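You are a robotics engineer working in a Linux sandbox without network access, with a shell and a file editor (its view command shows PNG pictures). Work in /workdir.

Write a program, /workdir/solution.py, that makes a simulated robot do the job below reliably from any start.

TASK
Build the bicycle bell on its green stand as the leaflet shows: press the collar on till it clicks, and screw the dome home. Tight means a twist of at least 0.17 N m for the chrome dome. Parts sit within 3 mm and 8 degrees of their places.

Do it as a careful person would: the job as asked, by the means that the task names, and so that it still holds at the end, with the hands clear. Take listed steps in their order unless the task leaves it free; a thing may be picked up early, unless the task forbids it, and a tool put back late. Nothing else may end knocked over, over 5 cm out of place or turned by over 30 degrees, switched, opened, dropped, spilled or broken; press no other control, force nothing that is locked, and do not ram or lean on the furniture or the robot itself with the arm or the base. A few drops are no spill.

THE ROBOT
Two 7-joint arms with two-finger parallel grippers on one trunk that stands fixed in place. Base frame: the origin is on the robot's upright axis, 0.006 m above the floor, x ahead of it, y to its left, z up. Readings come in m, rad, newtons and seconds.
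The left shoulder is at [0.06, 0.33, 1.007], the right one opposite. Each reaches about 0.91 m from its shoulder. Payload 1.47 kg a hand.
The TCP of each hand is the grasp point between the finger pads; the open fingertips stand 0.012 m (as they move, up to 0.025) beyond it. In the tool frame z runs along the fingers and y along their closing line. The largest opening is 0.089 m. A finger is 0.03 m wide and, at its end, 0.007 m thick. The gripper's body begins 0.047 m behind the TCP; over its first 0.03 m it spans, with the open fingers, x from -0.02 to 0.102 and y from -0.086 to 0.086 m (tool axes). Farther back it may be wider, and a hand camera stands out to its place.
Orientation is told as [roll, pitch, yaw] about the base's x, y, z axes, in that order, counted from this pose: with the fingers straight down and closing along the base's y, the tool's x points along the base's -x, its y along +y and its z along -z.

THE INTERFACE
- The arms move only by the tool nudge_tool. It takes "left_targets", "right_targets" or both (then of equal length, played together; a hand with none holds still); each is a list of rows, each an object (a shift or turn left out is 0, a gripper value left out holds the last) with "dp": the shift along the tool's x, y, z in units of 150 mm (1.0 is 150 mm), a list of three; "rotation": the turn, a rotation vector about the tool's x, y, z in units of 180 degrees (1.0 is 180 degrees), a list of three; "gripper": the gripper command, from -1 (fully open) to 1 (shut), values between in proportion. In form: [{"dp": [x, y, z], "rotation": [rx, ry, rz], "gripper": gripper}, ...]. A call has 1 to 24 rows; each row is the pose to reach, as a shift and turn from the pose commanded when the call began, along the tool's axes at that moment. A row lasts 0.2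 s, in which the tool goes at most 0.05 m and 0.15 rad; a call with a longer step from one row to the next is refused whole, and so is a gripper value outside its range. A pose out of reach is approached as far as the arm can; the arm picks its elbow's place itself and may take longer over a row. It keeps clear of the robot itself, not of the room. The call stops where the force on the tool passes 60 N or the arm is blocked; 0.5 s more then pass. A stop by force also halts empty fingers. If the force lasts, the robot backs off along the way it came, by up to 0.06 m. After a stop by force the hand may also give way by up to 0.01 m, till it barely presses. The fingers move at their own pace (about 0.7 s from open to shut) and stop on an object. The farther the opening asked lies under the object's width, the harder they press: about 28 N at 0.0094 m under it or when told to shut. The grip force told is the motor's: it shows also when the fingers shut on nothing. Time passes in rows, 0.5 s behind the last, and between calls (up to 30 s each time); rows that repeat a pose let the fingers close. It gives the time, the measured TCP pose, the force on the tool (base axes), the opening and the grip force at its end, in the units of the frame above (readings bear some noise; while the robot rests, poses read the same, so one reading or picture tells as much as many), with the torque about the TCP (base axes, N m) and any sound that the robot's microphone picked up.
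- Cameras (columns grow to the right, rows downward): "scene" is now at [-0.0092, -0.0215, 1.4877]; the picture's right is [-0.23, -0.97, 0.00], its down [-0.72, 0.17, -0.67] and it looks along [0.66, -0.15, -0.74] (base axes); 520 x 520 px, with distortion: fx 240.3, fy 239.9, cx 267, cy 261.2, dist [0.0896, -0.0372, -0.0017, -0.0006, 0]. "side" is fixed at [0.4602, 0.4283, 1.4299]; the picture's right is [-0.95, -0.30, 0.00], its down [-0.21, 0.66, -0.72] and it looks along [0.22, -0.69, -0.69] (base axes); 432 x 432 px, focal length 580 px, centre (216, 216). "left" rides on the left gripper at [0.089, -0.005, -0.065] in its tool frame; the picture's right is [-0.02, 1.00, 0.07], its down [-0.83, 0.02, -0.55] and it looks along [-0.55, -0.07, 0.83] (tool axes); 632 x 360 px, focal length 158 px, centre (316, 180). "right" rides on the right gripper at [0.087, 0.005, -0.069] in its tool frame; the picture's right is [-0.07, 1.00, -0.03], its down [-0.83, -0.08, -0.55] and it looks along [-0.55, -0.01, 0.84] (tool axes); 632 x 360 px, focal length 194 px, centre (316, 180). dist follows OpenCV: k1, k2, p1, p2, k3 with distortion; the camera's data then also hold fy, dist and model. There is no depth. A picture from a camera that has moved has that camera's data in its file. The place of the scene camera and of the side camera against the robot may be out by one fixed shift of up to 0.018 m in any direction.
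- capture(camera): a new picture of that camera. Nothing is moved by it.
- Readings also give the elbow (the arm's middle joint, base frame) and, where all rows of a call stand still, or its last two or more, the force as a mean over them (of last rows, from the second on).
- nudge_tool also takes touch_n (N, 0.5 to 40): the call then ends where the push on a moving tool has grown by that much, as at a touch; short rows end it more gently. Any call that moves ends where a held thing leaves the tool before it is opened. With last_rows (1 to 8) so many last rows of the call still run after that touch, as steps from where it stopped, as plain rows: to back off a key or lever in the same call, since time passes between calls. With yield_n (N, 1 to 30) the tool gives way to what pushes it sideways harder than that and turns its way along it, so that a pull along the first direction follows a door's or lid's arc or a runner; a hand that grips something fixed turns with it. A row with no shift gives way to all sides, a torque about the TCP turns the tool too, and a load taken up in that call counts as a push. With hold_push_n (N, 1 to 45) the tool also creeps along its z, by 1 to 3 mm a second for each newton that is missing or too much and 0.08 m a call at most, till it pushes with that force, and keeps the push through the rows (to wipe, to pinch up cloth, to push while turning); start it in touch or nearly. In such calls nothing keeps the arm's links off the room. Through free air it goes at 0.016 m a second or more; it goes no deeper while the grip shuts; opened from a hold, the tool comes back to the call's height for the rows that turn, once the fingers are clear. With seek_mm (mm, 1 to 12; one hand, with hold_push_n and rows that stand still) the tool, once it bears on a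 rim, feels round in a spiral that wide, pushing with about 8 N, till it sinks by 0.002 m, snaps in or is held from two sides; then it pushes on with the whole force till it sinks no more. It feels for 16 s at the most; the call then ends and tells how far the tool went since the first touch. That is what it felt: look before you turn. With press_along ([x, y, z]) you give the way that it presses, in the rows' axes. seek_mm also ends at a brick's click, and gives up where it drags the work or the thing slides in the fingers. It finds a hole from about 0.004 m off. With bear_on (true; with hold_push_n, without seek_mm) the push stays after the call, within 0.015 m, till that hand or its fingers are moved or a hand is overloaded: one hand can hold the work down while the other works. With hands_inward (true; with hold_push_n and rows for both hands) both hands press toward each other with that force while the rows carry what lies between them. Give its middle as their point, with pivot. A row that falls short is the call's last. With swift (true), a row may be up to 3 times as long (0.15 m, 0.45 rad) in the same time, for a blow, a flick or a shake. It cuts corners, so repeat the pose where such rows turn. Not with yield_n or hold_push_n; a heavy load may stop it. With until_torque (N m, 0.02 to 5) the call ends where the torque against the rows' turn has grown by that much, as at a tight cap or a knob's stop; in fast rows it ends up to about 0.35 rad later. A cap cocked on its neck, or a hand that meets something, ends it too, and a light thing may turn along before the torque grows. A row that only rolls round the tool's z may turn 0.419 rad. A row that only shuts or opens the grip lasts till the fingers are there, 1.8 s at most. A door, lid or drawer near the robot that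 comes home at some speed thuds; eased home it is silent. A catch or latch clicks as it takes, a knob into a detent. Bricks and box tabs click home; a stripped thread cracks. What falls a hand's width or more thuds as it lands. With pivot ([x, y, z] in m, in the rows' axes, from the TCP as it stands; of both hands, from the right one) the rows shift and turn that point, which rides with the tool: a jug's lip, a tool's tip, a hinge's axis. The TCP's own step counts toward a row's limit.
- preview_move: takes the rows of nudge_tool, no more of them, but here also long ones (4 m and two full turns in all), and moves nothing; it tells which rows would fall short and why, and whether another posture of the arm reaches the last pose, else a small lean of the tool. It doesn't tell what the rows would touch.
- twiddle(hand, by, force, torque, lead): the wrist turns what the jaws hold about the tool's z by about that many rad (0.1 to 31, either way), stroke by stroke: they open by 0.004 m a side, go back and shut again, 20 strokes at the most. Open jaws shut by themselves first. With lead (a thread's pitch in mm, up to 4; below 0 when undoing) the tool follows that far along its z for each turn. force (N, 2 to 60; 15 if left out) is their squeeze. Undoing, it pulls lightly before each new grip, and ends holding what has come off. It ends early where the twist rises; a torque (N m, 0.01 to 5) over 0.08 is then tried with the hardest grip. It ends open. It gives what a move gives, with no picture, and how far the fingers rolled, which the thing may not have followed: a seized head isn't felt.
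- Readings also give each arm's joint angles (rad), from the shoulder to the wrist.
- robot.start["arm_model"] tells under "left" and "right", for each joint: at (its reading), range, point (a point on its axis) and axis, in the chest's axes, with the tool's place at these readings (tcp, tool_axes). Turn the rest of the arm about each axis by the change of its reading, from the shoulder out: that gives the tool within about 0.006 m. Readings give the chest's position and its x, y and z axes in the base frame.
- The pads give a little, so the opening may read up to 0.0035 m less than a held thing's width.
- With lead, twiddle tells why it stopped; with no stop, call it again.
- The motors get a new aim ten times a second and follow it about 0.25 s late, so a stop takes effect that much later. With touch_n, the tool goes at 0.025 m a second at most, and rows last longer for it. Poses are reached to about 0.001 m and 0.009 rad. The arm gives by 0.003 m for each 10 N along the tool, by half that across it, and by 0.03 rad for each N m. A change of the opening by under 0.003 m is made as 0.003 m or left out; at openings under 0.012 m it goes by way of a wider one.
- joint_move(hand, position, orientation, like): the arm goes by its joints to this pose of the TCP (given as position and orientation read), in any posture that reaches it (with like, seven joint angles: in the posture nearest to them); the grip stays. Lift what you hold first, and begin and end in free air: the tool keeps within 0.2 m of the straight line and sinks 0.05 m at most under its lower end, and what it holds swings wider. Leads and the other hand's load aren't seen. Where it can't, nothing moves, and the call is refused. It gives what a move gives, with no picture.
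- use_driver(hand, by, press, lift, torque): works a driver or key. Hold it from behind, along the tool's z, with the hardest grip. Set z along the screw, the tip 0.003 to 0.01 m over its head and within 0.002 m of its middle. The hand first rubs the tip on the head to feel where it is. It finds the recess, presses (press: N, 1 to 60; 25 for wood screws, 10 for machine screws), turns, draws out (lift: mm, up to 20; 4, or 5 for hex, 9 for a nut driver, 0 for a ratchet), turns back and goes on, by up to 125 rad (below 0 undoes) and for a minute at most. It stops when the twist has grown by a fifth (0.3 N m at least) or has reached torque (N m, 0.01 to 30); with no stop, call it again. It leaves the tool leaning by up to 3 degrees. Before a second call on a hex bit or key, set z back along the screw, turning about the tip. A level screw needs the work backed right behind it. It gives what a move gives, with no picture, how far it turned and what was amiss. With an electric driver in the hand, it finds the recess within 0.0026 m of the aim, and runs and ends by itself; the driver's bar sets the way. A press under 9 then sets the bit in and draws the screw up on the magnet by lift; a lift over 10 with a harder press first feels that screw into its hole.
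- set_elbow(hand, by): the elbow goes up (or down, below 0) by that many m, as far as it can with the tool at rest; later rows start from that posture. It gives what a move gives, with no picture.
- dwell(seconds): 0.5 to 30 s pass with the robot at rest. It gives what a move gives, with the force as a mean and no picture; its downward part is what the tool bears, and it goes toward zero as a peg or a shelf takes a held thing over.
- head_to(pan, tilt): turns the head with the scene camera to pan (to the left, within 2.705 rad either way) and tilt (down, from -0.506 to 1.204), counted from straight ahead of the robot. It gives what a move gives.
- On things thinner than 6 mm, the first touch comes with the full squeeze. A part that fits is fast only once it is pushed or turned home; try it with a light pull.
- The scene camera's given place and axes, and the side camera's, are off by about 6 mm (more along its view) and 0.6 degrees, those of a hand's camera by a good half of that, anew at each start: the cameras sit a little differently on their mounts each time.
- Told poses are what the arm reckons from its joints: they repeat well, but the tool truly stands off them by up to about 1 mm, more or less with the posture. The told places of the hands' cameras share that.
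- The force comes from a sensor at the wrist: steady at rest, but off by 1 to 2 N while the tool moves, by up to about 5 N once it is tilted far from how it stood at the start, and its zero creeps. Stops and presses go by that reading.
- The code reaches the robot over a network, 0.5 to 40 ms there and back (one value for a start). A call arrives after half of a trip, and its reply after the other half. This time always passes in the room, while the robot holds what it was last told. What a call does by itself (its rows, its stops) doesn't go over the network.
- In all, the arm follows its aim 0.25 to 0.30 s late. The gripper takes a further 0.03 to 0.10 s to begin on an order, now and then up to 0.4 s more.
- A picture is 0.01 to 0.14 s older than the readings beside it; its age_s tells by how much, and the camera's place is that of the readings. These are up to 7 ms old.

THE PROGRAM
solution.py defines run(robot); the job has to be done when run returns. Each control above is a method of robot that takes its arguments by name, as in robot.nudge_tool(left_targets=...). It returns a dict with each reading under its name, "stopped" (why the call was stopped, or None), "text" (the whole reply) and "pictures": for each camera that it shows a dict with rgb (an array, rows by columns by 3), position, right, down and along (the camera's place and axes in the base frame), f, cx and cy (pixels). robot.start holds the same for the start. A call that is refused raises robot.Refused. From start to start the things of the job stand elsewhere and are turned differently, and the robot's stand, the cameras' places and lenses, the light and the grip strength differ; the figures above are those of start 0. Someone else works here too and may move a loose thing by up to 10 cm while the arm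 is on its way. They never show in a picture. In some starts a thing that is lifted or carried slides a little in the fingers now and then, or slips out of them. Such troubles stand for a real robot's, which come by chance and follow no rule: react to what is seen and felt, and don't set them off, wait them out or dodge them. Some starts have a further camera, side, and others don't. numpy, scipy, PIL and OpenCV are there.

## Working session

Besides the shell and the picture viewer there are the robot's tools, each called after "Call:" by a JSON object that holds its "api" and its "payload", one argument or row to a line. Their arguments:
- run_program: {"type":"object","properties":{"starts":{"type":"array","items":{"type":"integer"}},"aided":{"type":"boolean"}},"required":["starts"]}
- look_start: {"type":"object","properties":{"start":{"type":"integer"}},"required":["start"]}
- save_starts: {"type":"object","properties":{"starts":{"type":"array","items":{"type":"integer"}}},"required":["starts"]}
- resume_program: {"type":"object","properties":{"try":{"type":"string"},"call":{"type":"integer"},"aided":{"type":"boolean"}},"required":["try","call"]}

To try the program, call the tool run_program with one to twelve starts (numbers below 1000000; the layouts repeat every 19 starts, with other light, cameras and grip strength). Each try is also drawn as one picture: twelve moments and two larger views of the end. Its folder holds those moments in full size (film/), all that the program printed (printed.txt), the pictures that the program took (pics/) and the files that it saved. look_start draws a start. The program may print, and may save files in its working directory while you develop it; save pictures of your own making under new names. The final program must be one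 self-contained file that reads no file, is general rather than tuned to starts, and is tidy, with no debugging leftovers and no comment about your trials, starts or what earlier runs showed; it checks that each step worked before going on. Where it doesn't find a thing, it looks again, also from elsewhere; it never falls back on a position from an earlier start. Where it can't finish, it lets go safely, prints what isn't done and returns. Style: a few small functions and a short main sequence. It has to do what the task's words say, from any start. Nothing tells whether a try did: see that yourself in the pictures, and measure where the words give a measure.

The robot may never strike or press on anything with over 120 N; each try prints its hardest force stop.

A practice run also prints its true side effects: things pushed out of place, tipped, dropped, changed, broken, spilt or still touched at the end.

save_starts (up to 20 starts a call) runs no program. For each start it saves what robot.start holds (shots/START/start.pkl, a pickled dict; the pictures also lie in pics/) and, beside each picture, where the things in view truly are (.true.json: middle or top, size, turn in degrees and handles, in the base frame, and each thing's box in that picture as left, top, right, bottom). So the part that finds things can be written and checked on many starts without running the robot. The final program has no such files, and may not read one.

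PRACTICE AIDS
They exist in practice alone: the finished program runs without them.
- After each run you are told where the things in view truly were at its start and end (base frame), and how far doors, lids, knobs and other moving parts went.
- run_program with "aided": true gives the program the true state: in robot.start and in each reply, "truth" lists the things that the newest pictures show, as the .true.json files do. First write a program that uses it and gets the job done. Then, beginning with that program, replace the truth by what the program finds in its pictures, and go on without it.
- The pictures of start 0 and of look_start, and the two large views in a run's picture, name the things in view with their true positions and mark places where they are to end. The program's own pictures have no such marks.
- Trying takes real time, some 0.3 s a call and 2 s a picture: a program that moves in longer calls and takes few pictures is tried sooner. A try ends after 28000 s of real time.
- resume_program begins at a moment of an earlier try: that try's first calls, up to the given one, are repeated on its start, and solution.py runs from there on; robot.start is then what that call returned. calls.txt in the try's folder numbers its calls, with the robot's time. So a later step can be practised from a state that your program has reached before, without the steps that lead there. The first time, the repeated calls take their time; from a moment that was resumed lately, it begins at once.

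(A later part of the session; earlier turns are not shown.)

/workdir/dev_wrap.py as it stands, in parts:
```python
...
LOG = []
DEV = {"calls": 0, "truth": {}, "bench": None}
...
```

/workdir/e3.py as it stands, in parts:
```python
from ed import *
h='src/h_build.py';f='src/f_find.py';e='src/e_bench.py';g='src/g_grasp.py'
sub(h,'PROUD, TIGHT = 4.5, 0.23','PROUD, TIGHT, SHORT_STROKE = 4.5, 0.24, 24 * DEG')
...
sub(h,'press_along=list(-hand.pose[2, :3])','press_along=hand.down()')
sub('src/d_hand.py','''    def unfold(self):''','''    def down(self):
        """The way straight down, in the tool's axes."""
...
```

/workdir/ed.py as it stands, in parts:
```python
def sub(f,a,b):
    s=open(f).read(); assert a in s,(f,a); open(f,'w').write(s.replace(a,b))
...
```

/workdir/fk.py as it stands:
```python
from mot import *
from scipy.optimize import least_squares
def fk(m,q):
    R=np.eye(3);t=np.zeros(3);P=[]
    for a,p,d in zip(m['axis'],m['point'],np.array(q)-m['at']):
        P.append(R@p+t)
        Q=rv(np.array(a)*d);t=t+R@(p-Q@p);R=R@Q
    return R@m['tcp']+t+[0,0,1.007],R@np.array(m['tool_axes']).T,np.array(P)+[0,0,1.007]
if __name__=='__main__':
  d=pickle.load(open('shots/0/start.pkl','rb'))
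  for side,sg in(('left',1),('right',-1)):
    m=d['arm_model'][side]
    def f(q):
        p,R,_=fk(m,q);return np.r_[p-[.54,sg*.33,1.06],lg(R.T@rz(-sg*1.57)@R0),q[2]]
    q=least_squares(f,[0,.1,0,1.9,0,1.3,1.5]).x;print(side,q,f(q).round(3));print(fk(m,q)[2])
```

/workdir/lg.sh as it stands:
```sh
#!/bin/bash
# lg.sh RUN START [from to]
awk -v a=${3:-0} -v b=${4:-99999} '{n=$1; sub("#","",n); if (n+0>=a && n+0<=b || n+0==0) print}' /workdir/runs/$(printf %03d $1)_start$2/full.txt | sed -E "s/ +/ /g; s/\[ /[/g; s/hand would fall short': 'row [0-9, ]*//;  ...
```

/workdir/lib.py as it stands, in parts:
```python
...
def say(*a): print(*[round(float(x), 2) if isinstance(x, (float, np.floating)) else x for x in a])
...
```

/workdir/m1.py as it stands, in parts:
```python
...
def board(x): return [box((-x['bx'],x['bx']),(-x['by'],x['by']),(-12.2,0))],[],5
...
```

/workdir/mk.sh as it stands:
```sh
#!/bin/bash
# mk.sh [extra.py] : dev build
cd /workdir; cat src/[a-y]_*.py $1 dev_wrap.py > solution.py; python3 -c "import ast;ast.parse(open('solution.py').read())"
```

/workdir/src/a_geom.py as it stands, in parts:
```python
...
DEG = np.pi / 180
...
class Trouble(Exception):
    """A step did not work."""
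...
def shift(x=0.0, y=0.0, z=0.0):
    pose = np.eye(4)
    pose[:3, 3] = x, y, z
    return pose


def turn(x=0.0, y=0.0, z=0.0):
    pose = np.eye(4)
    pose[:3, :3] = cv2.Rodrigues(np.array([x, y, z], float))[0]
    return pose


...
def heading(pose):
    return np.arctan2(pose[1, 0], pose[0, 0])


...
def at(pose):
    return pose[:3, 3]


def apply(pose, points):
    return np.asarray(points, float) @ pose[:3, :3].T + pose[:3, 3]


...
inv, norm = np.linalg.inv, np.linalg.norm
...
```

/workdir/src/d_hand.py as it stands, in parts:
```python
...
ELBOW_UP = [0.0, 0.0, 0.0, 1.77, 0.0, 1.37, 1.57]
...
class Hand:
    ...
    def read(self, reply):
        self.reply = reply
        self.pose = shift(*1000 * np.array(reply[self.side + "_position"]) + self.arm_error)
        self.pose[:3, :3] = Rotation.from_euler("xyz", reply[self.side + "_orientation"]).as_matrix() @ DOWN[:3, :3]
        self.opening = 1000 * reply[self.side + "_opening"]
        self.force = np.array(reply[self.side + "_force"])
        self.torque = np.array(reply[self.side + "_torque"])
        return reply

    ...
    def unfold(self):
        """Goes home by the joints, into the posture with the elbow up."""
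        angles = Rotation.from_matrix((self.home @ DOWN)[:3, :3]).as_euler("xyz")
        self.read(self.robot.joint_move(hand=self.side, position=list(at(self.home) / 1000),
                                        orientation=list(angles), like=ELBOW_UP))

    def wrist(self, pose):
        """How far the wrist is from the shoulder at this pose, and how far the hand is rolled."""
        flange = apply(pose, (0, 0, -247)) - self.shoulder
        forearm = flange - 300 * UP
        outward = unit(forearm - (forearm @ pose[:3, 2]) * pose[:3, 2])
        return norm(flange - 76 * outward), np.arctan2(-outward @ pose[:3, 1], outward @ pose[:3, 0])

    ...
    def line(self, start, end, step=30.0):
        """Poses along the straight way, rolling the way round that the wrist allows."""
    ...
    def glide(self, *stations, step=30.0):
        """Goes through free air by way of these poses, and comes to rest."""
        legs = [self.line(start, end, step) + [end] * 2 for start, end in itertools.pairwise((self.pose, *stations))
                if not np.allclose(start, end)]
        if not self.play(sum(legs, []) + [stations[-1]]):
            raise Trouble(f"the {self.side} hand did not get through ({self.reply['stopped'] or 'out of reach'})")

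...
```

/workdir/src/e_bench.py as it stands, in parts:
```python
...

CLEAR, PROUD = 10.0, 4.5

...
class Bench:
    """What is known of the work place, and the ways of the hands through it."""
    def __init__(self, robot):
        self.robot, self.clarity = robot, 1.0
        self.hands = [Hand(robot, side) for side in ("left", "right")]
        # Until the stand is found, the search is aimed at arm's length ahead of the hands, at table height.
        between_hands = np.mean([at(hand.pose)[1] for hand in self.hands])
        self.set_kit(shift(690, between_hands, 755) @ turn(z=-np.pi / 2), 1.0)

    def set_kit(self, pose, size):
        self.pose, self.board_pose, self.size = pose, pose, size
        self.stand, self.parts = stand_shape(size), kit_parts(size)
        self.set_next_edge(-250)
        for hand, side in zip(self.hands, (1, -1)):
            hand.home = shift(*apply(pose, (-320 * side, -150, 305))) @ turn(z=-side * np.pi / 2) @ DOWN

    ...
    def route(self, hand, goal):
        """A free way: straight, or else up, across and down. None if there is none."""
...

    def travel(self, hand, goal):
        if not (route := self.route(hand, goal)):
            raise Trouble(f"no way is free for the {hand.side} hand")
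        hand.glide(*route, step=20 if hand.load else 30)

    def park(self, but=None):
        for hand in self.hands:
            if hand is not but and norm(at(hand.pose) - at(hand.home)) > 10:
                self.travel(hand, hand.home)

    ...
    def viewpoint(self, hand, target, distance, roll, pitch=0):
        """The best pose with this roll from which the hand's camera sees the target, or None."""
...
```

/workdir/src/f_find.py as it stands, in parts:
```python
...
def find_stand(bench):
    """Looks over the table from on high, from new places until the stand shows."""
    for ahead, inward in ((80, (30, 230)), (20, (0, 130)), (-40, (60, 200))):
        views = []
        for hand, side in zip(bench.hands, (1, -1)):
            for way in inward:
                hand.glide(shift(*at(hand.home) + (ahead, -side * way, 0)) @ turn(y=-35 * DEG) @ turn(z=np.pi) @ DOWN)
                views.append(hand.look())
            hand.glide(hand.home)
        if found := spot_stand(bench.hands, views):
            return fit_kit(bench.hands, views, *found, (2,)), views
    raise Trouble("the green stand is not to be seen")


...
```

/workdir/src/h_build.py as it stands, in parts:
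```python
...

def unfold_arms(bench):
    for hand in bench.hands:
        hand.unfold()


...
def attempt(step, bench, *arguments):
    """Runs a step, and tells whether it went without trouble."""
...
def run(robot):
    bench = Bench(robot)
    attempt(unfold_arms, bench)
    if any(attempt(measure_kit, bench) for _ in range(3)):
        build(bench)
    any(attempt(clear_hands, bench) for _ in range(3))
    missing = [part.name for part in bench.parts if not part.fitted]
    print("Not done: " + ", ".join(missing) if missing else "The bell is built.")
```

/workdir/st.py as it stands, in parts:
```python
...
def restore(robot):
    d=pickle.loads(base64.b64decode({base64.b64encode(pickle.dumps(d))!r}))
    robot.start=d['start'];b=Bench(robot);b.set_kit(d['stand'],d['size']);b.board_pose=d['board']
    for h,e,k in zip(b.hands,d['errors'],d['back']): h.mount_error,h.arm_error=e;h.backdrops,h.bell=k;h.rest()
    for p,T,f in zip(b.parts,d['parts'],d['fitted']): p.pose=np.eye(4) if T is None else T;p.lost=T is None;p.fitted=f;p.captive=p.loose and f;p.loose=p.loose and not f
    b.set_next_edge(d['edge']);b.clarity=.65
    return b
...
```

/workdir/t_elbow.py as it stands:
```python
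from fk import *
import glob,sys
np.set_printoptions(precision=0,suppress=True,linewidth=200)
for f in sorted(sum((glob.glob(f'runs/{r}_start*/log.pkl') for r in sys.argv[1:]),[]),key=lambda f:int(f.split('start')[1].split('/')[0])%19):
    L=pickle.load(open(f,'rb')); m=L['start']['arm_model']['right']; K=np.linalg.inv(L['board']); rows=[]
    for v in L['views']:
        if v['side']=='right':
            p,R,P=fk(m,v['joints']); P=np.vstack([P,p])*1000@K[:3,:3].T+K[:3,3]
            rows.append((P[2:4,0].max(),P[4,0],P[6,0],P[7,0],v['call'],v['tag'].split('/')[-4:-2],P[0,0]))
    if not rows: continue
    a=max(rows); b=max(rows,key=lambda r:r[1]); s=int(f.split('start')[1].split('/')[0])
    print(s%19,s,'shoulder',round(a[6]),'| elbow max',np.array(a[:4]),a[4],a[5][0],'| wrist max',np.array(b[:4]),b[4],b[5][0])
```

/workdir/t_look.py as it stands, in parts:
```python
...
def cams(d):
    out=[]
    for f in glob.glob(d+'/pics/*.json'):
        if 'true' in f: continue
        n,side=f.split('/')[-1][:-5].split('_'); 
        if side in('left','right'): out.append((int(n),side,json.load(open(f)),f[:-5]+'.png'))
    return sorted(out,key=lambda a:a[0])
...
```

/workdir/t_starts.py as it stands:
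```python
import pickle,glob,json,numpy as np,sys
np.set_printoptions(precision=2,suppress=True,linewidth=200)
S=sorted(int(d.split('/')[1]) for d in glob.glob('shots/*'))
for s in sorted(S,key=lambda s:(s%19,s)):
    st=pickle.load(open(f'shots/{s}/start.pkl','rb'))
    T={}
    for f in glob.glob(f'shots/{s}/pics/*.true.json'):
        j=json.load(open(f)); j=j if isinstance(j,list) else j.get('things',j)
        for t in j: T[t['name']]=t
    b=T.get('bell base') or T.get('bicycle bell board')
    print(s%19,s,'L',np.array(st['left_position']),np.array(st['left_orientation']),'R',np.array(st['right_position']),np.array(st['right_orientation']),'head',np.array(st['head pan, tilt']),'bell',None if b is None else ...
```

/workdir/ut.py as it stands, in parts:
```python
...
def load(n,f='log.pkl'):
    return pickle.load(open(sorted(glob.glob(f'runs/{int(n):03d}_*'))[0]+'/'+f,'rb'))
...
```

```bash
cd /workdir && grep -n -E "^#[0-9]+ (kit|edge)" runs/070_start134/full.txt | cut -c1-80; sed -n 78,84p runs/070_start134/calls.txt; cat > xe.py <<'E'

def armx(bench, hand):
    m = bench.robot.start["arm_model"][hand.side] if "arm_model" in bench.robot.start else None
    K = inv(bench.board_pose)
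    return np.r_[apply(K, 1000 * np.array(hand.reply[hand.side + "_elbow"])), apply(K @ hand.pose, (0, 0, -247))[0], at(K @ hand.pose)[0]].round()

def run(robot):
    bench = restore(robot)
    attempt(clear_hands, bench)
    hand = bench.hands[1]
    for lift in (False, True):
        for spot in ((300, -100, -8), (370, -100, -8), (370, 20, -8), (415, 0, -8)):
            for roll in (0, -2.3, 2.3, -1, 1):
                pose = bench.viewpoint(hand, apply(bench.board_pose, spot), 115, roll)
                if pose is None or not bench.route(hand, pose): say(lift, spot, roll, 'none'); continue
                try:
                    bench.travel(hand, pose); a = armx(bench, hand); p = hand.pose
                    if lift:
                        try: hand.read(robot.set_elbow(hand=hand.side, by=0.2))
                        except robot.Refused as e: say('refused', e)
                    say(lift, spot, roll, a, armx(bench, hand) if lift else '', at(hand.pose - p) if lift else '')
                except Trouble as e:
                    say(lift, spot, roll, 'BLOCK', armx(bench, hand), hand.reply[hand.side + "_joint angles"], str(e)[40:120])
                    attempt(clear_hands, bench)
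        attempt(clear_hands, bench)
E
python3 st.py 70 134 81 > /tmp/x.py; cat xe.py >> /tmp/x.py; ./mk.sh /tmp/x.py
```

```text
1:#62 kit 0.73 0.76 [699.06 -24.38 754.42] [-0.36 -0.12  0.46] 0.97 14 [ 0.86 -1
3:#82 edge -282.0 [-0.06 -0.17 -0.  ] 0.07
78 147.4 s dwell
79 147.4 s capture
80 152.2 s nudge_tool
81 153.2 s dwell
82 153.2 s capture
83 171.8 s nudge_tool
84 172.9 s dwell
```

```bash
cd /workdir && python3 st.py 70 134 82 > /tmp/x.py; cat xe.py >> /tmp/x.py; ./mk.sh /tmp/x.py; wc /tmp/x.py
```

```text
   35   178 13243 /tmp/x.py
```

Call:
{"api": "resume_program", "payload": {
  "try": "070_start134",
  "call": 82,
  "aided": true
}}

```text
start 134: the program ran to its end; ended at 406 s after 88 calls; force stops 0; side effects: none; picture: runs/071_start134/film.png
truly, at the start (base frame, m): thumb lever middle [0.603, 0.05, 0.755], turned -30.0 degrees; cog middle [0.664, 0.061, 0.764], turned 42.0 degrees; spinner middle [0.579, -0.052, 0.752], turned -103.0 degrees; chrome dome middle [0.674, -0.277, 0.753], turned 90.0 degrees
truly, at the end (base frame, m): thumb lever middle [0.603, 0.05, 0.755], turned -30.0 degrees; cog middle [0.664, 0.061, 0.764], turned 42.0 degrees; spinner middle [0.579, -0.052, 0.752], turned -103.0 degrees; chrome dome middle [0.674, -0.277, 0.753], turned 90.0 degrees; black lock nut middle [0.643, 0.298, 0.762], turned -93.0 degrees; lock washer middle [0.637, 0.351, 0.763], turned -93.0 degrees; hub cone middle [0.701, 0.294, 0.763], turned -93.0 degrees; snap ring middle [0.696, 0.366, 0.763], turned -93.0 degrees; hub sprocket middle [0.684, 0.453, 0.762], turned -93.0 degrees; driver middle [0.77, 0.3, 0.764], turned -93.0 degrees; ball cage middle [0.777, 0.377, 0.756], turned -93.0 degrees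; ball ring middle [0.779, 0.459, 0.76], turned -93.0 degrees; axle stand middle [0.755, 0.557, 0.813], turned -93.0 degrees; hub gear board middle [0.727, 0.555, 0.755], turned -93.0 degrees; bell base middle [0.697, -0.024, 0.798], turned -93.0 degrees
```

```bash
cd /workdir && W=230 ./lg.sh 71 134 | sed 's/\. / /g'
```

```text
#9 False (300, -100, -8) 0 [350 -488 518 307 307.] 
#10 False (300, -100, -8) -2.3 [301 -450 493 269 267.] 
#12 False (300, -100, -8) 2.3 [418 -438 475 322 323.] 
#14 False (300, -100, -8) -1 [332 -478 513 272 272.] 
#15 False (300, -100, -8) 1 [381 -472 507 336 336.] 
#16 False (370, -100, -8) 0 [368 -490 518 373 373.] 
#17 False (370, -100, -8) -2.3 [328 -446 494 339 339.] 
#19 False (370, -100, -8) 2.3 [444 -451 475 396 397.] 
#21 False (370, -100, -8) -1 [355 -479 513 339 339.] 
#22 False (370, -100, -8) 1 [403 -479 507 404 404.] 
#23 False (370, 20, -8) 0 [383 -409 457 375 373.] 
#24 False (370, 20, -8) -2.3 [319 -368 408 339 339.] 
#26 False (370, 20, -8) 2.3 [427 -369 386 397 396.] 
#28 False (370, 20, -8) -1 [344 -397 450 339 339.] 
#29 False (370, 20, -8) 1 [415 -398 435 403 404.] 
#29 False (415, 0, -8) 0 none
#29 False (415, 0, -8) -2.3 none
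#30 False (415, 0, -8) 2.3 [443 -404 430 407 407.] 
#32 False (415, 0, -8) -1 [350 -420 473 358 358.] 
#33 False (415, 0, -8) 1 [405 -393 433 396 397.] 
 #41 set_elbow {'right hand out of reach, approached as far as the arm can': 'row 1'} 
#41 True (300, -100, -8) 0 [352 -487 519 309 308.] [351 -487 518 308 308.] [0 0.1 0.1]
 #43 set_elbow {'right hand out of reach, approached as far as the arm can': 'row 1'} 
#43 True (300, -100, -8) -2.3 [301 -450 492 266 267.] [301 -450 492 266 267.] [0 0 0.1]
 #46 set_elbow {'right hand out of reach, approached as far as the arm can': 'row 1'} 
#46 True (300, -100, -8) 2.3 [420 -439 474 324 323.] [358 -441 490 323 323.] [0.2 -0.2 -0.5]
 #49 set_elbow {'right hand out of reach, approached as far as the arm can': 'row 1'} 
#49 True (300, -100, -8) -1 [295 -483 513 273 272.] [295 -483 513 273 272.] [0.1 0 0.1]
 #51 set_elbow {'right hand out of reach, approached as far as the arm can': 'row 1'} 
#51 True (300, -100, -8) 1 [339 -471 511 335 336.] [339 -471 511 335 336.] [0 0.1 0 ]
 #53 set_elbow {'right hand out of reach, approached as far as the arm can': 'row 1'} 
#53 True (370, -100, -8) 0 [332 -488 519 374 373.] [332 -488 519 374 373.] [-0.1 0 0 ]
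 #55 set_elbow {'right hand out of reach, approached as far as the arm can': 'row 1'} 
#55 True (370, -100, -8) -2.3 [274 -446 484 338 339.] [289 -446 488 338 339.] [0.1 -0.1 -0.2]
 #58 set_elbow {'right hand out of reach, approached as far as the arm can': 'row 1'} 
#58 True (370, -100, -8) 2.3 [400 -446 487 398 398.] [400 -446 487 398 397.] [0 0.1 0 ]
 #61 set_elbow {'right hand out of reach, approached as far as the arm can': 'row 1'} 
#61 True (370, -100, -8) -1 [326 -478 514 339 339.] [326 -478 514 339 339.] [0 0 -0.1]
 #63 set_elbow {'right hand out of reach, approached as far as the arm can': 'row 1'} 
#63 True (370, -100, -8) 1 [368 -476 510 403 403.] [368 -476 510 403 403.] [0 0 0.]
 #65 set_elbow {'right hand out of reach, approached as far as the arm can': 'row 1'} 
#65 True (370, 20, -8) 0 [345 -406 459 373 373.] [345 -407 459 373 373.] [0 0 0.2]
 #67 set_elbow {'right hand out of reach, approached as far as the arm can': 'row 1'} 
#67 True (370, 20, -8) -2.3 [288 -367 399 339 339.] [307 -367 405 339 339.] [0 0.2 0.5]
 #70 set_elbow {'right hand out of reach, approached as far as the arm can': 'row 1'} 
#70 True (370, 20, -8) 2.3 [419 -368 390 397 397.] [410 -367 393 397 397.] [0.2 0.1 0 ]
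 #73 set_elbow {'right hand out of reach, approached as far as the arm can': 'row 1'} 
#73 True (370, 20, -8) -1 [318 -398 449 338 339.] [318 -398 449 338 339.] [0 0 0.]
 #75 set_elbow {'right hand out of reach, approached as far as the arm can': 'row 1'} 
#75 True (370, 20, -8) 1 [387 -397 443 404 404.] [387 -397 443 404 404.] [0 0 0.]
#75 True (415, 0, -8) 0 none
#75 True (415, 0, -8) -2.3 none
 #77 set_elbow {'right hand out of reach, approached as far as the arm can': 'row 1'} 
#77 True (415, 0, -8) 2.3 [417 -401 439 407 407.] [389 -398 445 407 407.] [0.2 0 0.1]
 #80 set_elbow {'right hand out of reach, approached as far as the arm can': 'row 1'} 
#80 True (415, 0, -8) -1 [296 -418 466 358 358.] [322 -419 470 358 358.] [0.2 -0.7 -0.1]
 #82 set_elbow {'right hand out of reach, approached as far as the arm can': 'row 1'} 
#82 True (415, 0, -8) 1 [378 -390 438 396 397.] [378 -390 438 396 397.] [0 0 0.1]
```

```bash
cd /workdir && python3 - <<'E'
from t_look import *
np.set_printoptions(precision=2,suppress=True,linewidth=200)
a=np.radians(-93);R=np.array([[np.cos(a),-np.sin(a),0],[np.sin(a),np.cos(a),0],[0,0,1]]);O=np.array([.697,-.024,.761])
C=[c for c in cams('runs/068_start134') if c[0]>0]
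calls=[l.split() for l in open('runs/068_start134/calls.txt')]
caps=[i for i,c in enumerate(calls) if c[3]=='capture']; print(len(C),len(caps))
M=dict(zip(caps,C)); last=-99
for i,c in enumerate(calls):
    if c[3]=='joint_move' and i>5:
        if i-last>12:
            s=[]
            for j in range(max(0,i-16),i+1):
                if j in M: s.append(f"[{M[j][0]}{M[j][1][0]} {((np.array(M[j][2]['position'])-O)@R*1000).round().astype(int)} {np.array(M[j][2]['along'])@R}]")
                else: s.append(calls[j][3][0]+f"{float(calls[j][1])-float(calls[j-1][1]):.0f}")
            print(c[0],c[1],' '.join(s))
        last=i
E
```

```text
309 309
111 221.3 n2 d1 [122l [-181  -64   77] [ 0.72 -0.35 -0.6 ]] n5 n2 n2 n2 n2 n2 n2 n2 n2 n2 d1 d1 n4 j1
239 505.1 [263r [ 69  10 234] [-0.51 -0.2  -0.84]] n4 d1 [266r [-52  39 235] [ 0.46 -0.32 -0.83]] n4 d1 [269r [-29 -73 228] [ 0.32  0.54 -0.78]] n6 n3 d1 [273r [ 80 -44 222] [-0.62  0.26 -0.74]] n9 n2 d1 d1 n1 j1
329 705.8 [359r [-36   8 160] [ 0.55 -0.07 -0.83]] n4 d1 [362r [ -3 -51 153] [ 0.1   0.67 -0.74]] n6 n4 d1 [366r [ 46 -25 153] [-0.62  0.26 -0.74]] n7 d1 [370r [ 387 -159  104] [-0.39  0.4  -0.83]] n6 n4 d1 d1 n1 j1
474 1013.4 [511r [439 -34  95] [-0.45  0.67 -0.59]] n2 d1 [514r [437 -34  95] [-0.44  0.67 -0.59]] n6 d1 [517r [439 -13 106] [-0.47  0.54 -0.7 ]] n3 d1 [520r [446  42 120] [-0.56 -0.04 -0.83]] n2 d1 [524r [447  43 120] [-0.56 -0.04 -0.83]] d2 d1 n1 j1
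541 1157.7 d1 [582l [-250    7  172] [ 0.53 -0.21 -0.82]] n5 d1 [585l [-133   12  172] [-0.51 -0.26 -0.82]] n10 n3 d1 [589r [ 405 -148  109] [-0.55 -0.06 -0.83]] n5 d1 [592r [ 324 -118  113] [ 0.44 -0.19 -0.88]] n2 d1 d1 n2 j1
630 1360.2 [673r [-36   8 160] [ 0.55 -0.08 -0.83]] n4 d1 [676r [ -4 -50 153] [ 0.11  0.67 -0.74]] n6 n5 d1 [680r [ 46 -25 153] [-0.62  0.27 -0.73]] n7 d1 [683r [ 404 -156  109] [-0.38  0.41 -0.83]] n6 n4 d1 d1 n1 j1
647 1391.3 n5 n2 j2 n3 d1 [695r [ 409 -142  109] [-0.56 -0.05 -0.83]] n5 d1 [698r [ 331 -111  113] [ 0.43 -0.2  -0.88]] n4 d1 [702r [ 325 -189  110] [ 0.46  0.34 -0.82]] n3 d1 d1 n1 j1
728 1572.9 d1 [775r [ -2 -50 153] [ 0.1   0.67 -0.74]] n6 n4 d1 [779r [ 46 -25 153] [-0.62  0.27 -0.74]] n8 d1 [782r [ 403 -174  108] [-0.39  0.4  -0.83]] n5 d1 [785r [ 380 -100  108] [-0.03 -0.56 -0.83]] n3 d1 d1 n1 j1
888 1924.3 d1 [938r [297  -8 107] [-0.45  0.33 -0.83]] n6 d1 [942r [272  20 109] [ 0.3  -0.47 -0.83]] n3 d1 [945r [265  -3 109] [ 0.52  0.2  -0.83]] n10 n4 d1 [949r [433  36 100] [-0.5   0.37 -0.78]] n6 d1 d1 n2 j1
1046 2264.2 n7 d1 [1101r [433  -6  96] [-0.36  0.57 -0.73]] n3 d1 [1104r [421  19 106] [-0.5   0.37 -0.79]] n3 d1 [1107r [422  59 108] [-0.47 -0.3  -0.83]] n5 d1 [1110r [424  58 108] [-0.47 -0.3  -0.83]] n6 d1 d1 n1 j1
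1121 2426.8 n5 n3 n3 d1 [1179l [-250    7  172] [ 0.53 -0.21 -0.82]] n5 d1 [1182l [-133   12  172] [-0.52 -0.26 -0.82]] n10 n3 d1 [1186r [ 413 -119  105] [-0.55 -0.07 -0.83]] n4 d1 d1 n2 j1
```

View /workdir/runs/068_start134/film/05_526s.png

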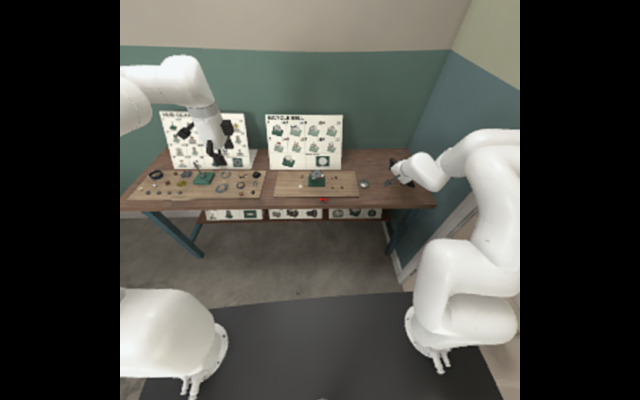

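```bash
cd /workdir && cp old/final_v30.py solution.py && diff -rq src old/v30; python3 - <<'E'
from t_look import *
C={c[0]:c for c in cams('runs/068_start134')}
ims=[]
for n in (122,291,370,499,520,589,702,949,1110):
    im=cv2.resize(cv2.imread(C[n][3]),(474,270)); cv2.putText(im,str(n),(4,16),0,.6,(0,255,255),2); ims.append(im)
cv2.imwrite('v/f134.png',np.vstack([np.hstack(ims[i:i+3]) for i in range(0,9,3)]))
E
```

```text
(no output)
```

View /workdir/v/f134.png

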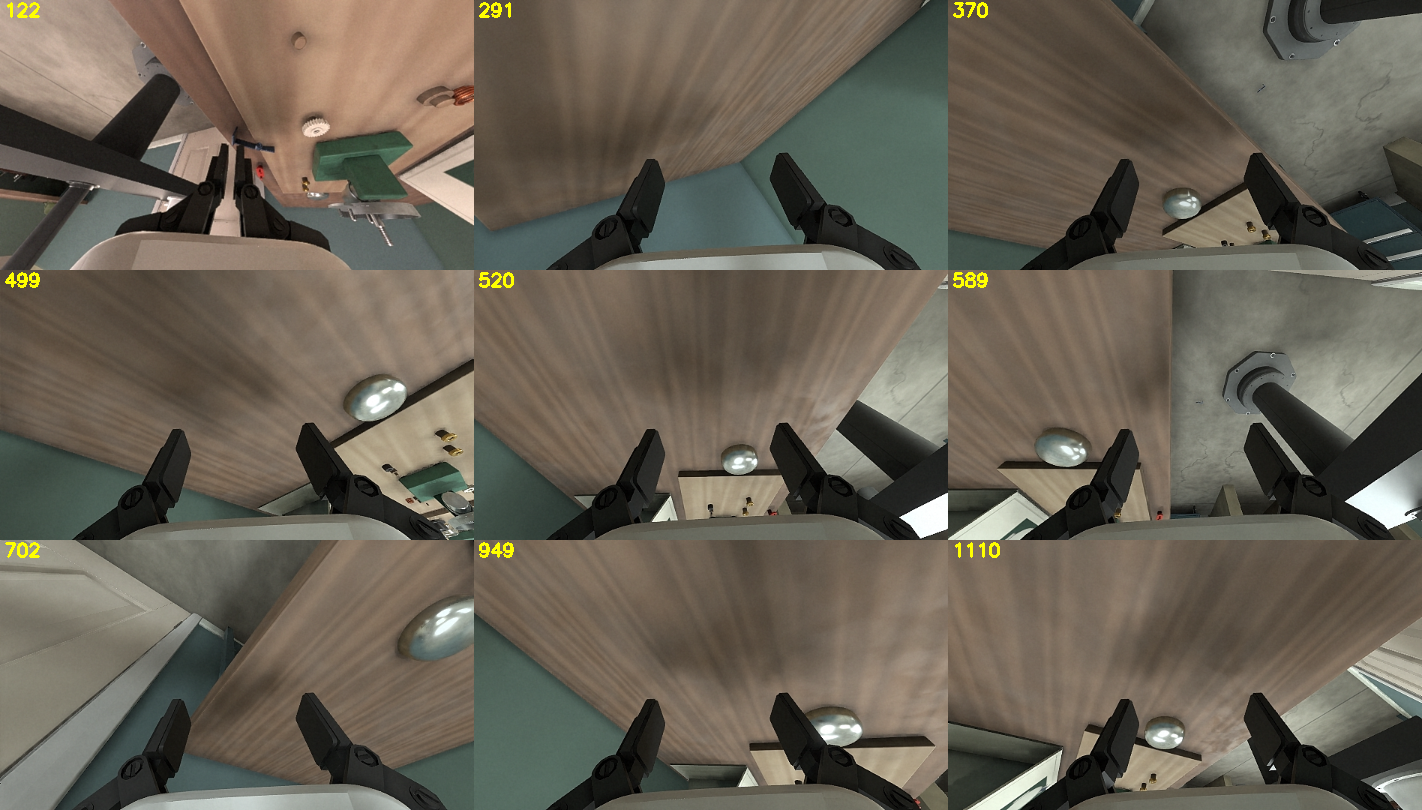

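```bash
cd /workdir && python3 - <<'E'
from ed import *
f='src/d_hand.py'
sub(f,'''        self.opening = 1000 * reply[self.side + "_opening"]
''','''        self.opening, self.elbow = 1000 * reply[self.side + "_opening"], 1000 * np.array(reply[self.side + "_elbow"])
''')
sub(f,'''                                        orientation=list(angles), like=ELBOW_UP))
''','''                                        orientation=list(angles), like=ELBOW_UP))
        if self.reply["stopped"]:
            raise Trouble(f"the {self.side} arm did not get home ({self.reply['stopped']})")

    def raise_elbow(self):
        self.read(self.robot.set_elbow(hand=self.side, by=0.2))
''')
f='src/e_bench.py'
sub(f,'''        # Until the stand is found, the search is aimed at arm's length ahead of the hands, at table height.
        between_hands = np.mean([at(hand.pose)[1] for hand in self.hands])
        self.set_kit(shift(690, between_hands, 755) @ turn(z=-np.pi / 2), 1.0)

    def set_kit(self, pose, size):
''','''        # Until the stand is found, it is sought at arm's length ahead, with the hands within the shoulders' width.
        self.set_kit(shift(690, 0, 755) @ turn(z=-np.pi / 2), 1.0, aside=200)

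    def set_kit(self, pose, size, aside=320):
''')
sub(f,'(-320 * side, -150, 305)','(-aside * side, -150, 305)')
sub(f,'CLEAR, PROUD = 10.0, 4.5','CLEAR, PROUD, ELBOW_LIMIT = 10.0, 4.5, 430.0')
sub(f,'''    def travel(self, hand, goal):
        if not (route := self.route(hand, goal)):
            raise Trouble(f"no way is free for the {hand.side} hand")
        hand.glide(*route, step=20 if hand.load else 30)
''','''    def elbow_room(self, hand):
        """How far the elbow may still swing toward the wall to the right of the board."""
        return ELBOW_LIMIT - apply(inv(self.board_pose), hand.elbow)[0]

    def travel(self, hand, goal):
        """Goes by a free way. The elbow swings out as the hand rolls, so near the wall it is raised stage by stage."""
        if not (route := self.route(hand, goal)):
            raise Trouble(f"no way is free for the {hand.side} hand")
        stages = [route]
        if self.elbow_room(hand) < 30 * max(1, hand.wrist(goal)[1] - hand.wrist(hand.pose)[1]):
            stages = [[pose] for leg in itertools.pairwise([hand.pose, *route]) for pose in hand.line(*leg)[::-8][::-1]]
        for stage in stages:
            if self.elbow_room(hand) < 30:
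                say('  elbow', self.elbow_room(hand))  #dev
                hand.raise_elbow()
            hand.glide(*stage, step=20 if hand.load else 30)
''')
sub('src/f_find.py','((80, (30, 230)), (20, (0, 130)), (-40, (60, 200)))','((80, (0, 150)), (20, (20, 120)), (-40, (0, 150)))')
f='src/h_build.py'
sub(f,'''def unfold_arms(bench):
    for hand in bench.hands:
        hand.unfold()
''','''def unfold_arms(bench, order):
    for hand in bench.hands[::order]:
        hand.unfold()
''')
sub(f,'''    attempt(unfold_arms, bench)
''','''    any(attempt(unfold_arms, bench, order) for order in (1, -1))
''')
E
cat > xe.py <<'E'

TOP = [0]
def armx(bench, hand):
    K = inv(bench.board_pose)
    return np.r_[apply(K, hand.elbow), apply(K @ hand.pose, (0, 0, -247))[0], at(K @ hand.pose)[0]].round()
_read = Hand.read
def read(self, r):
    _read(self, r)
    if hasattr(DEV["bench"], "board_pose"): TOP[0] = max(TOP[0], ELBOW_LIMIT - DEV["bench"].elbow_room(self))
    return r
Hand.read = read

def run(robot):
    global ELBOW_LIMIT
    bench = restore(robot)
    attempt(clear_hands, bench)
    hand = bench.hands[1]
    for ELBOW_LIMIT in (430, 2000):
        for spot in ((0, 0, 70), (355, -130, -8), (0, 0, 70), (365, -150, -8), (390, 40, -8), (410, -120, -8)):
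            for roll in (-2.3, 1.4, -1.4, 2.3, 0, -2.3, 2.3):
                pose = bench.viewpoint(hand, apply(bench.board_pose, spot), 115, roll)
                if pose is None or not bench.route(hand, pose): continue
                TOP[0] = 0
                try:
                    bench.travel(hand, pose)
                    say(ELBOW_LIMIT, spot[:2], roll, armx(bench, hand), round(TOP[0]))
                except Trouble as e:
                    say(ELBOW_LIMIT, spot[:2], roll, 'BLOCK', armx(bench, hand), hand.reply[hand.side + "_joint angles"], str(e)[40:120])
                    attempt(clear_hands, bench)
        attempt(clear_hands, bench)
E
python3 st.py 70 134 82 > /tmp/x.py; cat xe.py >> /tmp/x.py; ./mk.sh /tmp/x.py
```

```text
(no output)
```

Call:
{"api": "resume_program", "payload": {
  "try": "070_start134",
  "call": 82,
  "aided": true
}}

```text
start 134: the program ran to its end; ended at 707 s after 163 calls; force stops 0; side effects: none; picture: runs/072_start134/film.png
truly, at the start (base frame, m): thumb lever middle [0.603, 0.05, 0.755], turned -30.0 degrees; cog middle [0.664, 0.061, 0.764], turned 42.0 degrees; spinner middle [0.579, -0.052, 0.752], turned -103.0 degrees; chrome dome middle [0.674, -0.277, 0.753], turned 90.0 degrees
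truly, at the end (base frame, m): thumb lever middle [0.603, 0.05, 0.755], turned -30.0 degrees; cog middle [0.664, 0.061, 0.764], turned 42.0 degrees; spinner middle [0.579, -0.052, 0.752], turned -103.0 degrees; chrome dome middle [0.674, -0.277, 0.753], turned 90.0 degrees; black lock nut middle [0.643, 0.298, 0.762], turned -93.0 degrees; lock washer middle [0.637, 0.351, 0.763], turned -93.0 degrees; hub cone middle [0.701, 0.294, 0.763], turned -93.0 degrees; snap ring middle [0.696, 0.366, 0.763], turned -93.0 degrees; hub sprocket middle [0.684, 0.453, 0.762], turned -93.0 degrees; driver middle [0.77, 0.3, 0.764], turned -93.0 degrees; ball cage middle [0.777, 0.377, 0.756], turned -93.0 degrees; ball ring middle [0.779, 0.459, 0.76], turned -93.0 degrees; axle stand middle [0.755, 0.557, 0.813], turned -93.0 degrees; hub gear board middle [0.727, 0.555, 0.755], turned -93.0 degrees; bell base middle [0.697, -0.024, 0.798], turned -93.0 degrees
Trouble: the right hand did not get through (stopped in row 2 (right hand): the arm was blocked (forearm on something outside); the commanded pose is now the measured one)
```

```bash
cd /workdir && cp old/final_v30.py solution.py; W=260 ./lg.sh 72 134 | grep -v set_elbow | sed 's/\. / /g; s/, /,/g' | paste -sd' ' | sed 's/  */ /g'
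```

```text
#9 430 (0,0) -2.3 [225 -393 405 -16 -41.] 225 #11 430 (0,0) 1.4 [254 -350 343 42 41.] 258 #12 430 (0,0) -1.4 [221 -376 372 -32 -32.] 221 #14 430 (0,0) 2.3 [295 -349 366 39 15.] 295 #15 430 (0,0) 0 [280 -376 410 26 26.] 280 #16 430 (0,0) -2.3 [224 -394 406 -15 -41.] 224 #18 430 (0,0) 2.3 [297 -349 364 41 16.] 297 #23 430 (355,-130) -2.3 [349 -467 507 326 325.] 358 #25 430 (355,-130) 1.4 [423 -492 508 392 393.] 423 #25 elbow 6.64 #29 430 (355,-130) -1.4 [344 -491 521 318 318.] 402 #31 430 (355,-130) 2.3 [424 -469 494 380 381.] 424 #31 elbow 6.15 #33 elbow 28.99 #36 430 (355,-130) 0 [357 -513 530 359 359.] 409 #37 430 (355,-130) -2.3 [323 -467 507 323 324.] 323 #39 430 (355,-130) 2.3 [424 -470 496 380 381.] 424 #39 elbow 6.18 #44 430 (0,0) -2.3 [191 -415 407 -16 -41.] 405 #46 430 (0,0) 1.4 [241 -357 348 41 41.] 241 #47 430 (0,0) -1.4 [195 -396 381 -32 -32.] 195 #49 430 (0,0) 2.3 [273 -362 382 40 15.] 273 #50 430 (0,0) 0 [248 -396 425 26 26.] 248 #51 430 (0,0) -2.3 [190 -414 404 -17 -41.] 190 #53 430 (0,0) 2.3 [275 -362 385 41 15.] 275 #55 430 (365,-150) -2.3 [311 -483 515 334 335.] 312 #57 430 (365,-150) 1.4 [367 -500 523 402 403.] 367 #60 430 (365,-150) -1.4 [327 -503 526 328 328.] 357 #62 430 (365,-150) 2.3 [387 -482 512 390 391.] 387 #65 430 (365,-150) 0 [350 -526 535 367 368.] 382 #66 430 (365,-150) -2.3 [323 -480 515 334 335.] 323 #68 430 (365,-150) 2.3 [403 -482 509 392 392.] 403 #68 elbow 26.62 #70 430 (390,40) 1.4 [387 -367 401 385 384.] 403 #75 430 (390,40) -1.4 [315 -374 417 352 352.] 386 #77 430 (390,40) 2.3 [405 -374 405 382 382.] 405 #77 elbow 24.73 #81 430 (390,40) 0 [349 -529 536 372 384.] 390 #83 430 (390,40) 2.3 [388 -373 409 382 381.] 388 #84 430 (410,-120) 1.4 [372 -473 510 404 404.] 372 #87 430 (410,-120) -1.4 [321 -485 516 344 345.] 359 #89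 430 (410,-120) 2.3 [380 -480 513 401 401.] 380 #90 430 (410,-120) 2.3 [381 -479 511 401 401.] 381 #100 2000 (0,0) -2.3 [221 -394 404 -16 -41.] 221 #102 2000 (0,0) 1.4 [257 -350 343 42 42.] 257 #103 2000 (0,0) -1.4 [215 -379 371 -35 -33.] 215 #105 2000 (0,0) 2.3 [296 -351 369 42 15.] 296 #106 2000 (0,0) 0 [277 -377 411 26 26.] 277 #107 2000 (0,0) -2.3 [221 -395 406 -15 -41.] 221 #109 2000 (0,0) 2.3 [294 -350 366 40 15.] 294 #111 2000 (355,-130) -2.3 [341 -468 507 324 324.] 349 #113 2000 (355,-130) 1.4 [416 -490 509 393 394.] 416 #114 2000 (355,-130) -1.4 [353 -490 519 318 317.] 353 #116 2000 (355,-130) 2.3 [451 -471 486 382 382.] 451 #117 2000 (355,-130) 0 [376 -512 528 359 359.] 376 #118 2000 (355,-130) -2.3 [352 -466 507 324 324.] 352 #120 nudge_tool {'the right forearm leant on something,up to 26 N': ''} #120 2000 (355,-130) 2.3 [469 -472 477 375 377.] 469 #121 nudge_tool {'the right forearm leant on something,up to 26 N': ''} #122 2000 (0,0) -2.3 [223 -394 406 -9 -35.] 292 #124 2000 (0,0) 1.4 [255 -351 345 41 41.] 255 #125 2000 (0,0) -1.4 [217 -377 372 -32 -33.] 217 #127 2000 (0,0) 2.3 [293 -350 367 39 15.] 293 #128 2000 (0,0) 0 [275 -379 414 27 26.] 275 #129 2000 (0,0) -2.3 [218 -398 407 -17 -40.] 218 #131 2000 (0,0) 2.3 [295 -350 369 41 15.] 295 #133 2000 (365,-150) -2.3 [342 -482 516 334 335.] 348 #135 2000 (365,-150) 1.4 [403 -504 519 404 403.] 403 #136 2000 (365,-150) -1.4 [351 -504 527 328 328.] 351 #138 2000 (365,-150) 2.3 [433 -485 502 390 392.] 433 #139 2000 (365,-150) 0 [367 -528 535 369 368.] 367 #140 2000 (365,-150) -2.3 [351 -481 515 335 335.] 351 #142 2000 (365,-150) 2.3 [459 -487 491 390 392.] 459 #143 2000 (390,40) 1.4 [423 -369 388 386 384.] 423 #145 2000 (390,40) -1.4 [358 -375 420 351 352.] 358 #147 2000 (390,40) 2.3 [442 -375 386 382 382.] 442 #149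 2000 (390,40) 0 [352 -528 535 373 384.] 352 #151 2000 (390,40) 2.3 [443 -374 382 383 382.] 443 #152 2000 (410,-120) 1.4 [447 -484 494 403 404.] 447 #153 2000 (410,-120) -1.4 [371 -486 516 346 345.] 371 #155 nudge_tool {'the right forearm leant on something,up to 32 N': ''} #155 2000 (410,-120) 2.3 [466 -489 489 396 398.] 466 #156 nudge_tool {'the right forearm leant on something,up to 47 N': ''} #156 2000 (410,-120) 2.3 [467 -490 489 396 396.] 467 #157 dwell {'the right forearm leant on something,up to 47 N': ''} #158 dwell {'the right forearm leant on something,up to 47 N': ''} #159 nudge_tool {'the right forearm leant on something,up to 48 N': ''} #160 joint_move {'the right forearm leant on something,up to 48 N': ''} #161 nudge_tool row 2: the arm was blocked (forearm on something outside); the com {'the right forearm leant on something,up to 64 N': ''} Trouble: the right hand did not get through (row 2: the arm was blocked (forearm on something outside); the commanded pose is now the measured one)
```

```bash
cd /workdir; cat > t_elbow2.py <<'E'
from fk import *
import glob,sys
J=[]
for f in sum((glob.glob(f'runs/{r}_start*/log.pkl') for r in sys.argv[1:]),[]):
    L=pickle.load(open(f,'rb')); m=L['start']['arm_model']['right']; K=np.linalg.inv(L['board']); rows=[]
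    s=int(f.split('start')[1].split('/')[0])
    for v in L['views']:
        if v['side']=='right':
            p,R,P=fk(m,v['joints']); P=np.vstack([P,p])*1000@K[:3,:3].T+K[:3,3]
            n=np.cross(P[4]-P[0],[0,0,1]); n/=np.linalg.norm(n)
            rows.append((v['call'],round(P[3,0]),round((P[3]-P[0])@n),round(v['joints'][6],1)))
    J+=[(b[2]-a[2],s,a,b) for a,b in zip(rows,rows[1:])]
    if s in (89,96): print(s,' '.join(f'{r[0]}:{r[1]}/{r[2]}/{r[3]}' for r in rows[9:]))
for j in sorted(J)[::-1][:10]: print(j)
E
python3 t_elbow2.py 070 066 058 052; cat > xk.py <<'E'

def run(robot):
    bench = Bench(robot)
    any(attempt(unfold_arms, bench, order) for order in (1, -1))
    n = len(LOG)
    bench.park()
    (expected, pose, size, errors), overview = find_stand(bench)
    t = DEV["truth"]["bell base"][0]
    bench.set_kit(pose, size)
    e0 = bench.elbow_room(bench.hands[1]); x0 = apply(inv(pose), at(bench.hands[1].pose))[0]
    for hand in bench.hands:
        hand.glide(hand.home)
    print("built?", len(LOG), round(expected, 2), apply(inv(pose), 1000 * np.array(t["centre"])).round(1), round(heading(pose) / DEG - t["yaw"], 1), round(size, 3), 'hand x', round(x0), 'elbow room', round(e0), round(bench.elbow_room(bench.hands[1])))
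E
./mk.sh xk.py
```

```text
96 65:353/49/-2.1 68:315/12/0.0 71:238/17/0.1 74:303/65/-2.0 222:188/16/-1.0 234:251/35/-1.1 245:270/36/-1.3 248:236/23/1.1 251:213/2/2.4 254:230/3/2.4 257:265/35/1.1 261:334/84/-1.1 266:303/70/-0.6 278:228/20/-0.9 293:279/46/-0.8 296:286/58/-2.1 300:211/16/1.5 303:268/10/1.8 306:305/51/0.7 309:347/83/-1.6 350:313/59/1.7 353:408/113/-0.5 356:384/105/-1.9 362:317/47/2.1 374:237/21/2.2 384:259/44/2.1 387:289/64/0.8 390:338/91/-1.5 393:307/38/-1.7 396:346/80/0.3 399:268/23/2.4 404:282/30/2.0 416:223/15/2.2 426:251/43/2.1 429:280/63/0.7 432:324/86/-1.5 451:251/43/2.1 454:281/63/0.8 457:325/86/-1.5 460:398/100/-1.4 463:343/70/-0.8 466:313/27/-0.2 471:450/121/-1.1 489:313/47/0.2 492:320/69/-0.4 495:357/97/-1.5 501:343/69/0.9 513:232/25/0.8 529:278/61/0.7 532:248/41/2.1 536:321/82/-1.5 656:244/37/1.1 659:223/18/2.5 663:258/30/-1.3
89 65:338/96/-2.0 68:273/41/0.2 71:241/72/0.3 74:192/31/2.4 77:91/25/2.4 80:139/65/0.3 97:133/70/2.9 110:283/135/0.4 122:315/144/0.5 125:211/74/2.7 129:329/156/-1.3 132:198/78/-2.0 136:185/92/1.8 139:222/109/0.5 145:224/112/-1.4 157:328/172/-2.1 168:315/149/-1.8 171:319/147/0.5 174:227/89/2.3 177:172/90/2.3 181:272/153/-0.4 184:340/191/-0.9 190:267/152/-0.9 202:317/150/-0.8 213:343/156/-0.9 216:268/110/1.4 220:316/142/-1.8 224:293/170/-1.3 228:258/141/1.1 231:176/86/2.7 236:248/133/1.0 249:241/78/2.3 265:220/82/2.2 268:328/148/0.0 271:303/136/-1.8 274:388/180/-1.7 278:358/153/0.6 282:285/94/2.2 287:290/94/2.2 299:239/86/2.3 309:218/88/2.3 312:326/155/0.1 315:289/132/-1.8 318:421/190/-1.7 321:391/168/0.7 324:305/109/2.4 330:412/193/-0.7 342:320/154/-0.6 352:353/164/-0.4 355:258/107/1.9 359:319/145/-1.8 362:396/180/-1.7 366:379/170/0.1 369:317/128/1.4 375:311/118/1.8 387:264/103/2.4 397:239/101/2.3 400:348/169/0.1 403:307/142/-1.8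 419:351/169/-0.4 422:257/115/1.9 426:308/142/-1.8 429:366/168/-1.4 433:255/91/-0.4 436:336/130/0.5 442:380/168/-1.9 454:323/168/-2.0 470:309/144/-1.8 473:338/168/0.6 476:245/108/2.3 606:288/138/1.5 609:346/166/-0.8 613:230/93/2.7
(120, 107, (404, 73, -80, 2.9), (407, 173, 40, 2.5))
(111, 93, (89, 194, 10, 2.7), (93, 324, 121, -0.5))
(102, 116, (325, 244, 69, 2.2), (331, 370, 171, -1.3))
(102, 97, (319, 244, 67, 2.2), (325, 367, 169, -1.3))
(100, 105, (235, 141, -94, -2.4), (256, 278, 6, 1.4))
(100, 78, (325, 260, 88, 2.3), (331, 388, 188, -1.2))
(95, 134, (357, 243, -5, 2.3), (363, 362, 90, -1.6))
(95, 88, (425, 206, 79, -2.0), (428, 363, 174, -1.3))
(94, 96, (466, 313, 27, -0.2), (471, 450, 121, -1.1))
(92, 108, (440, 274, 77, 0.4), (446, 381, 169, -1.9))
```

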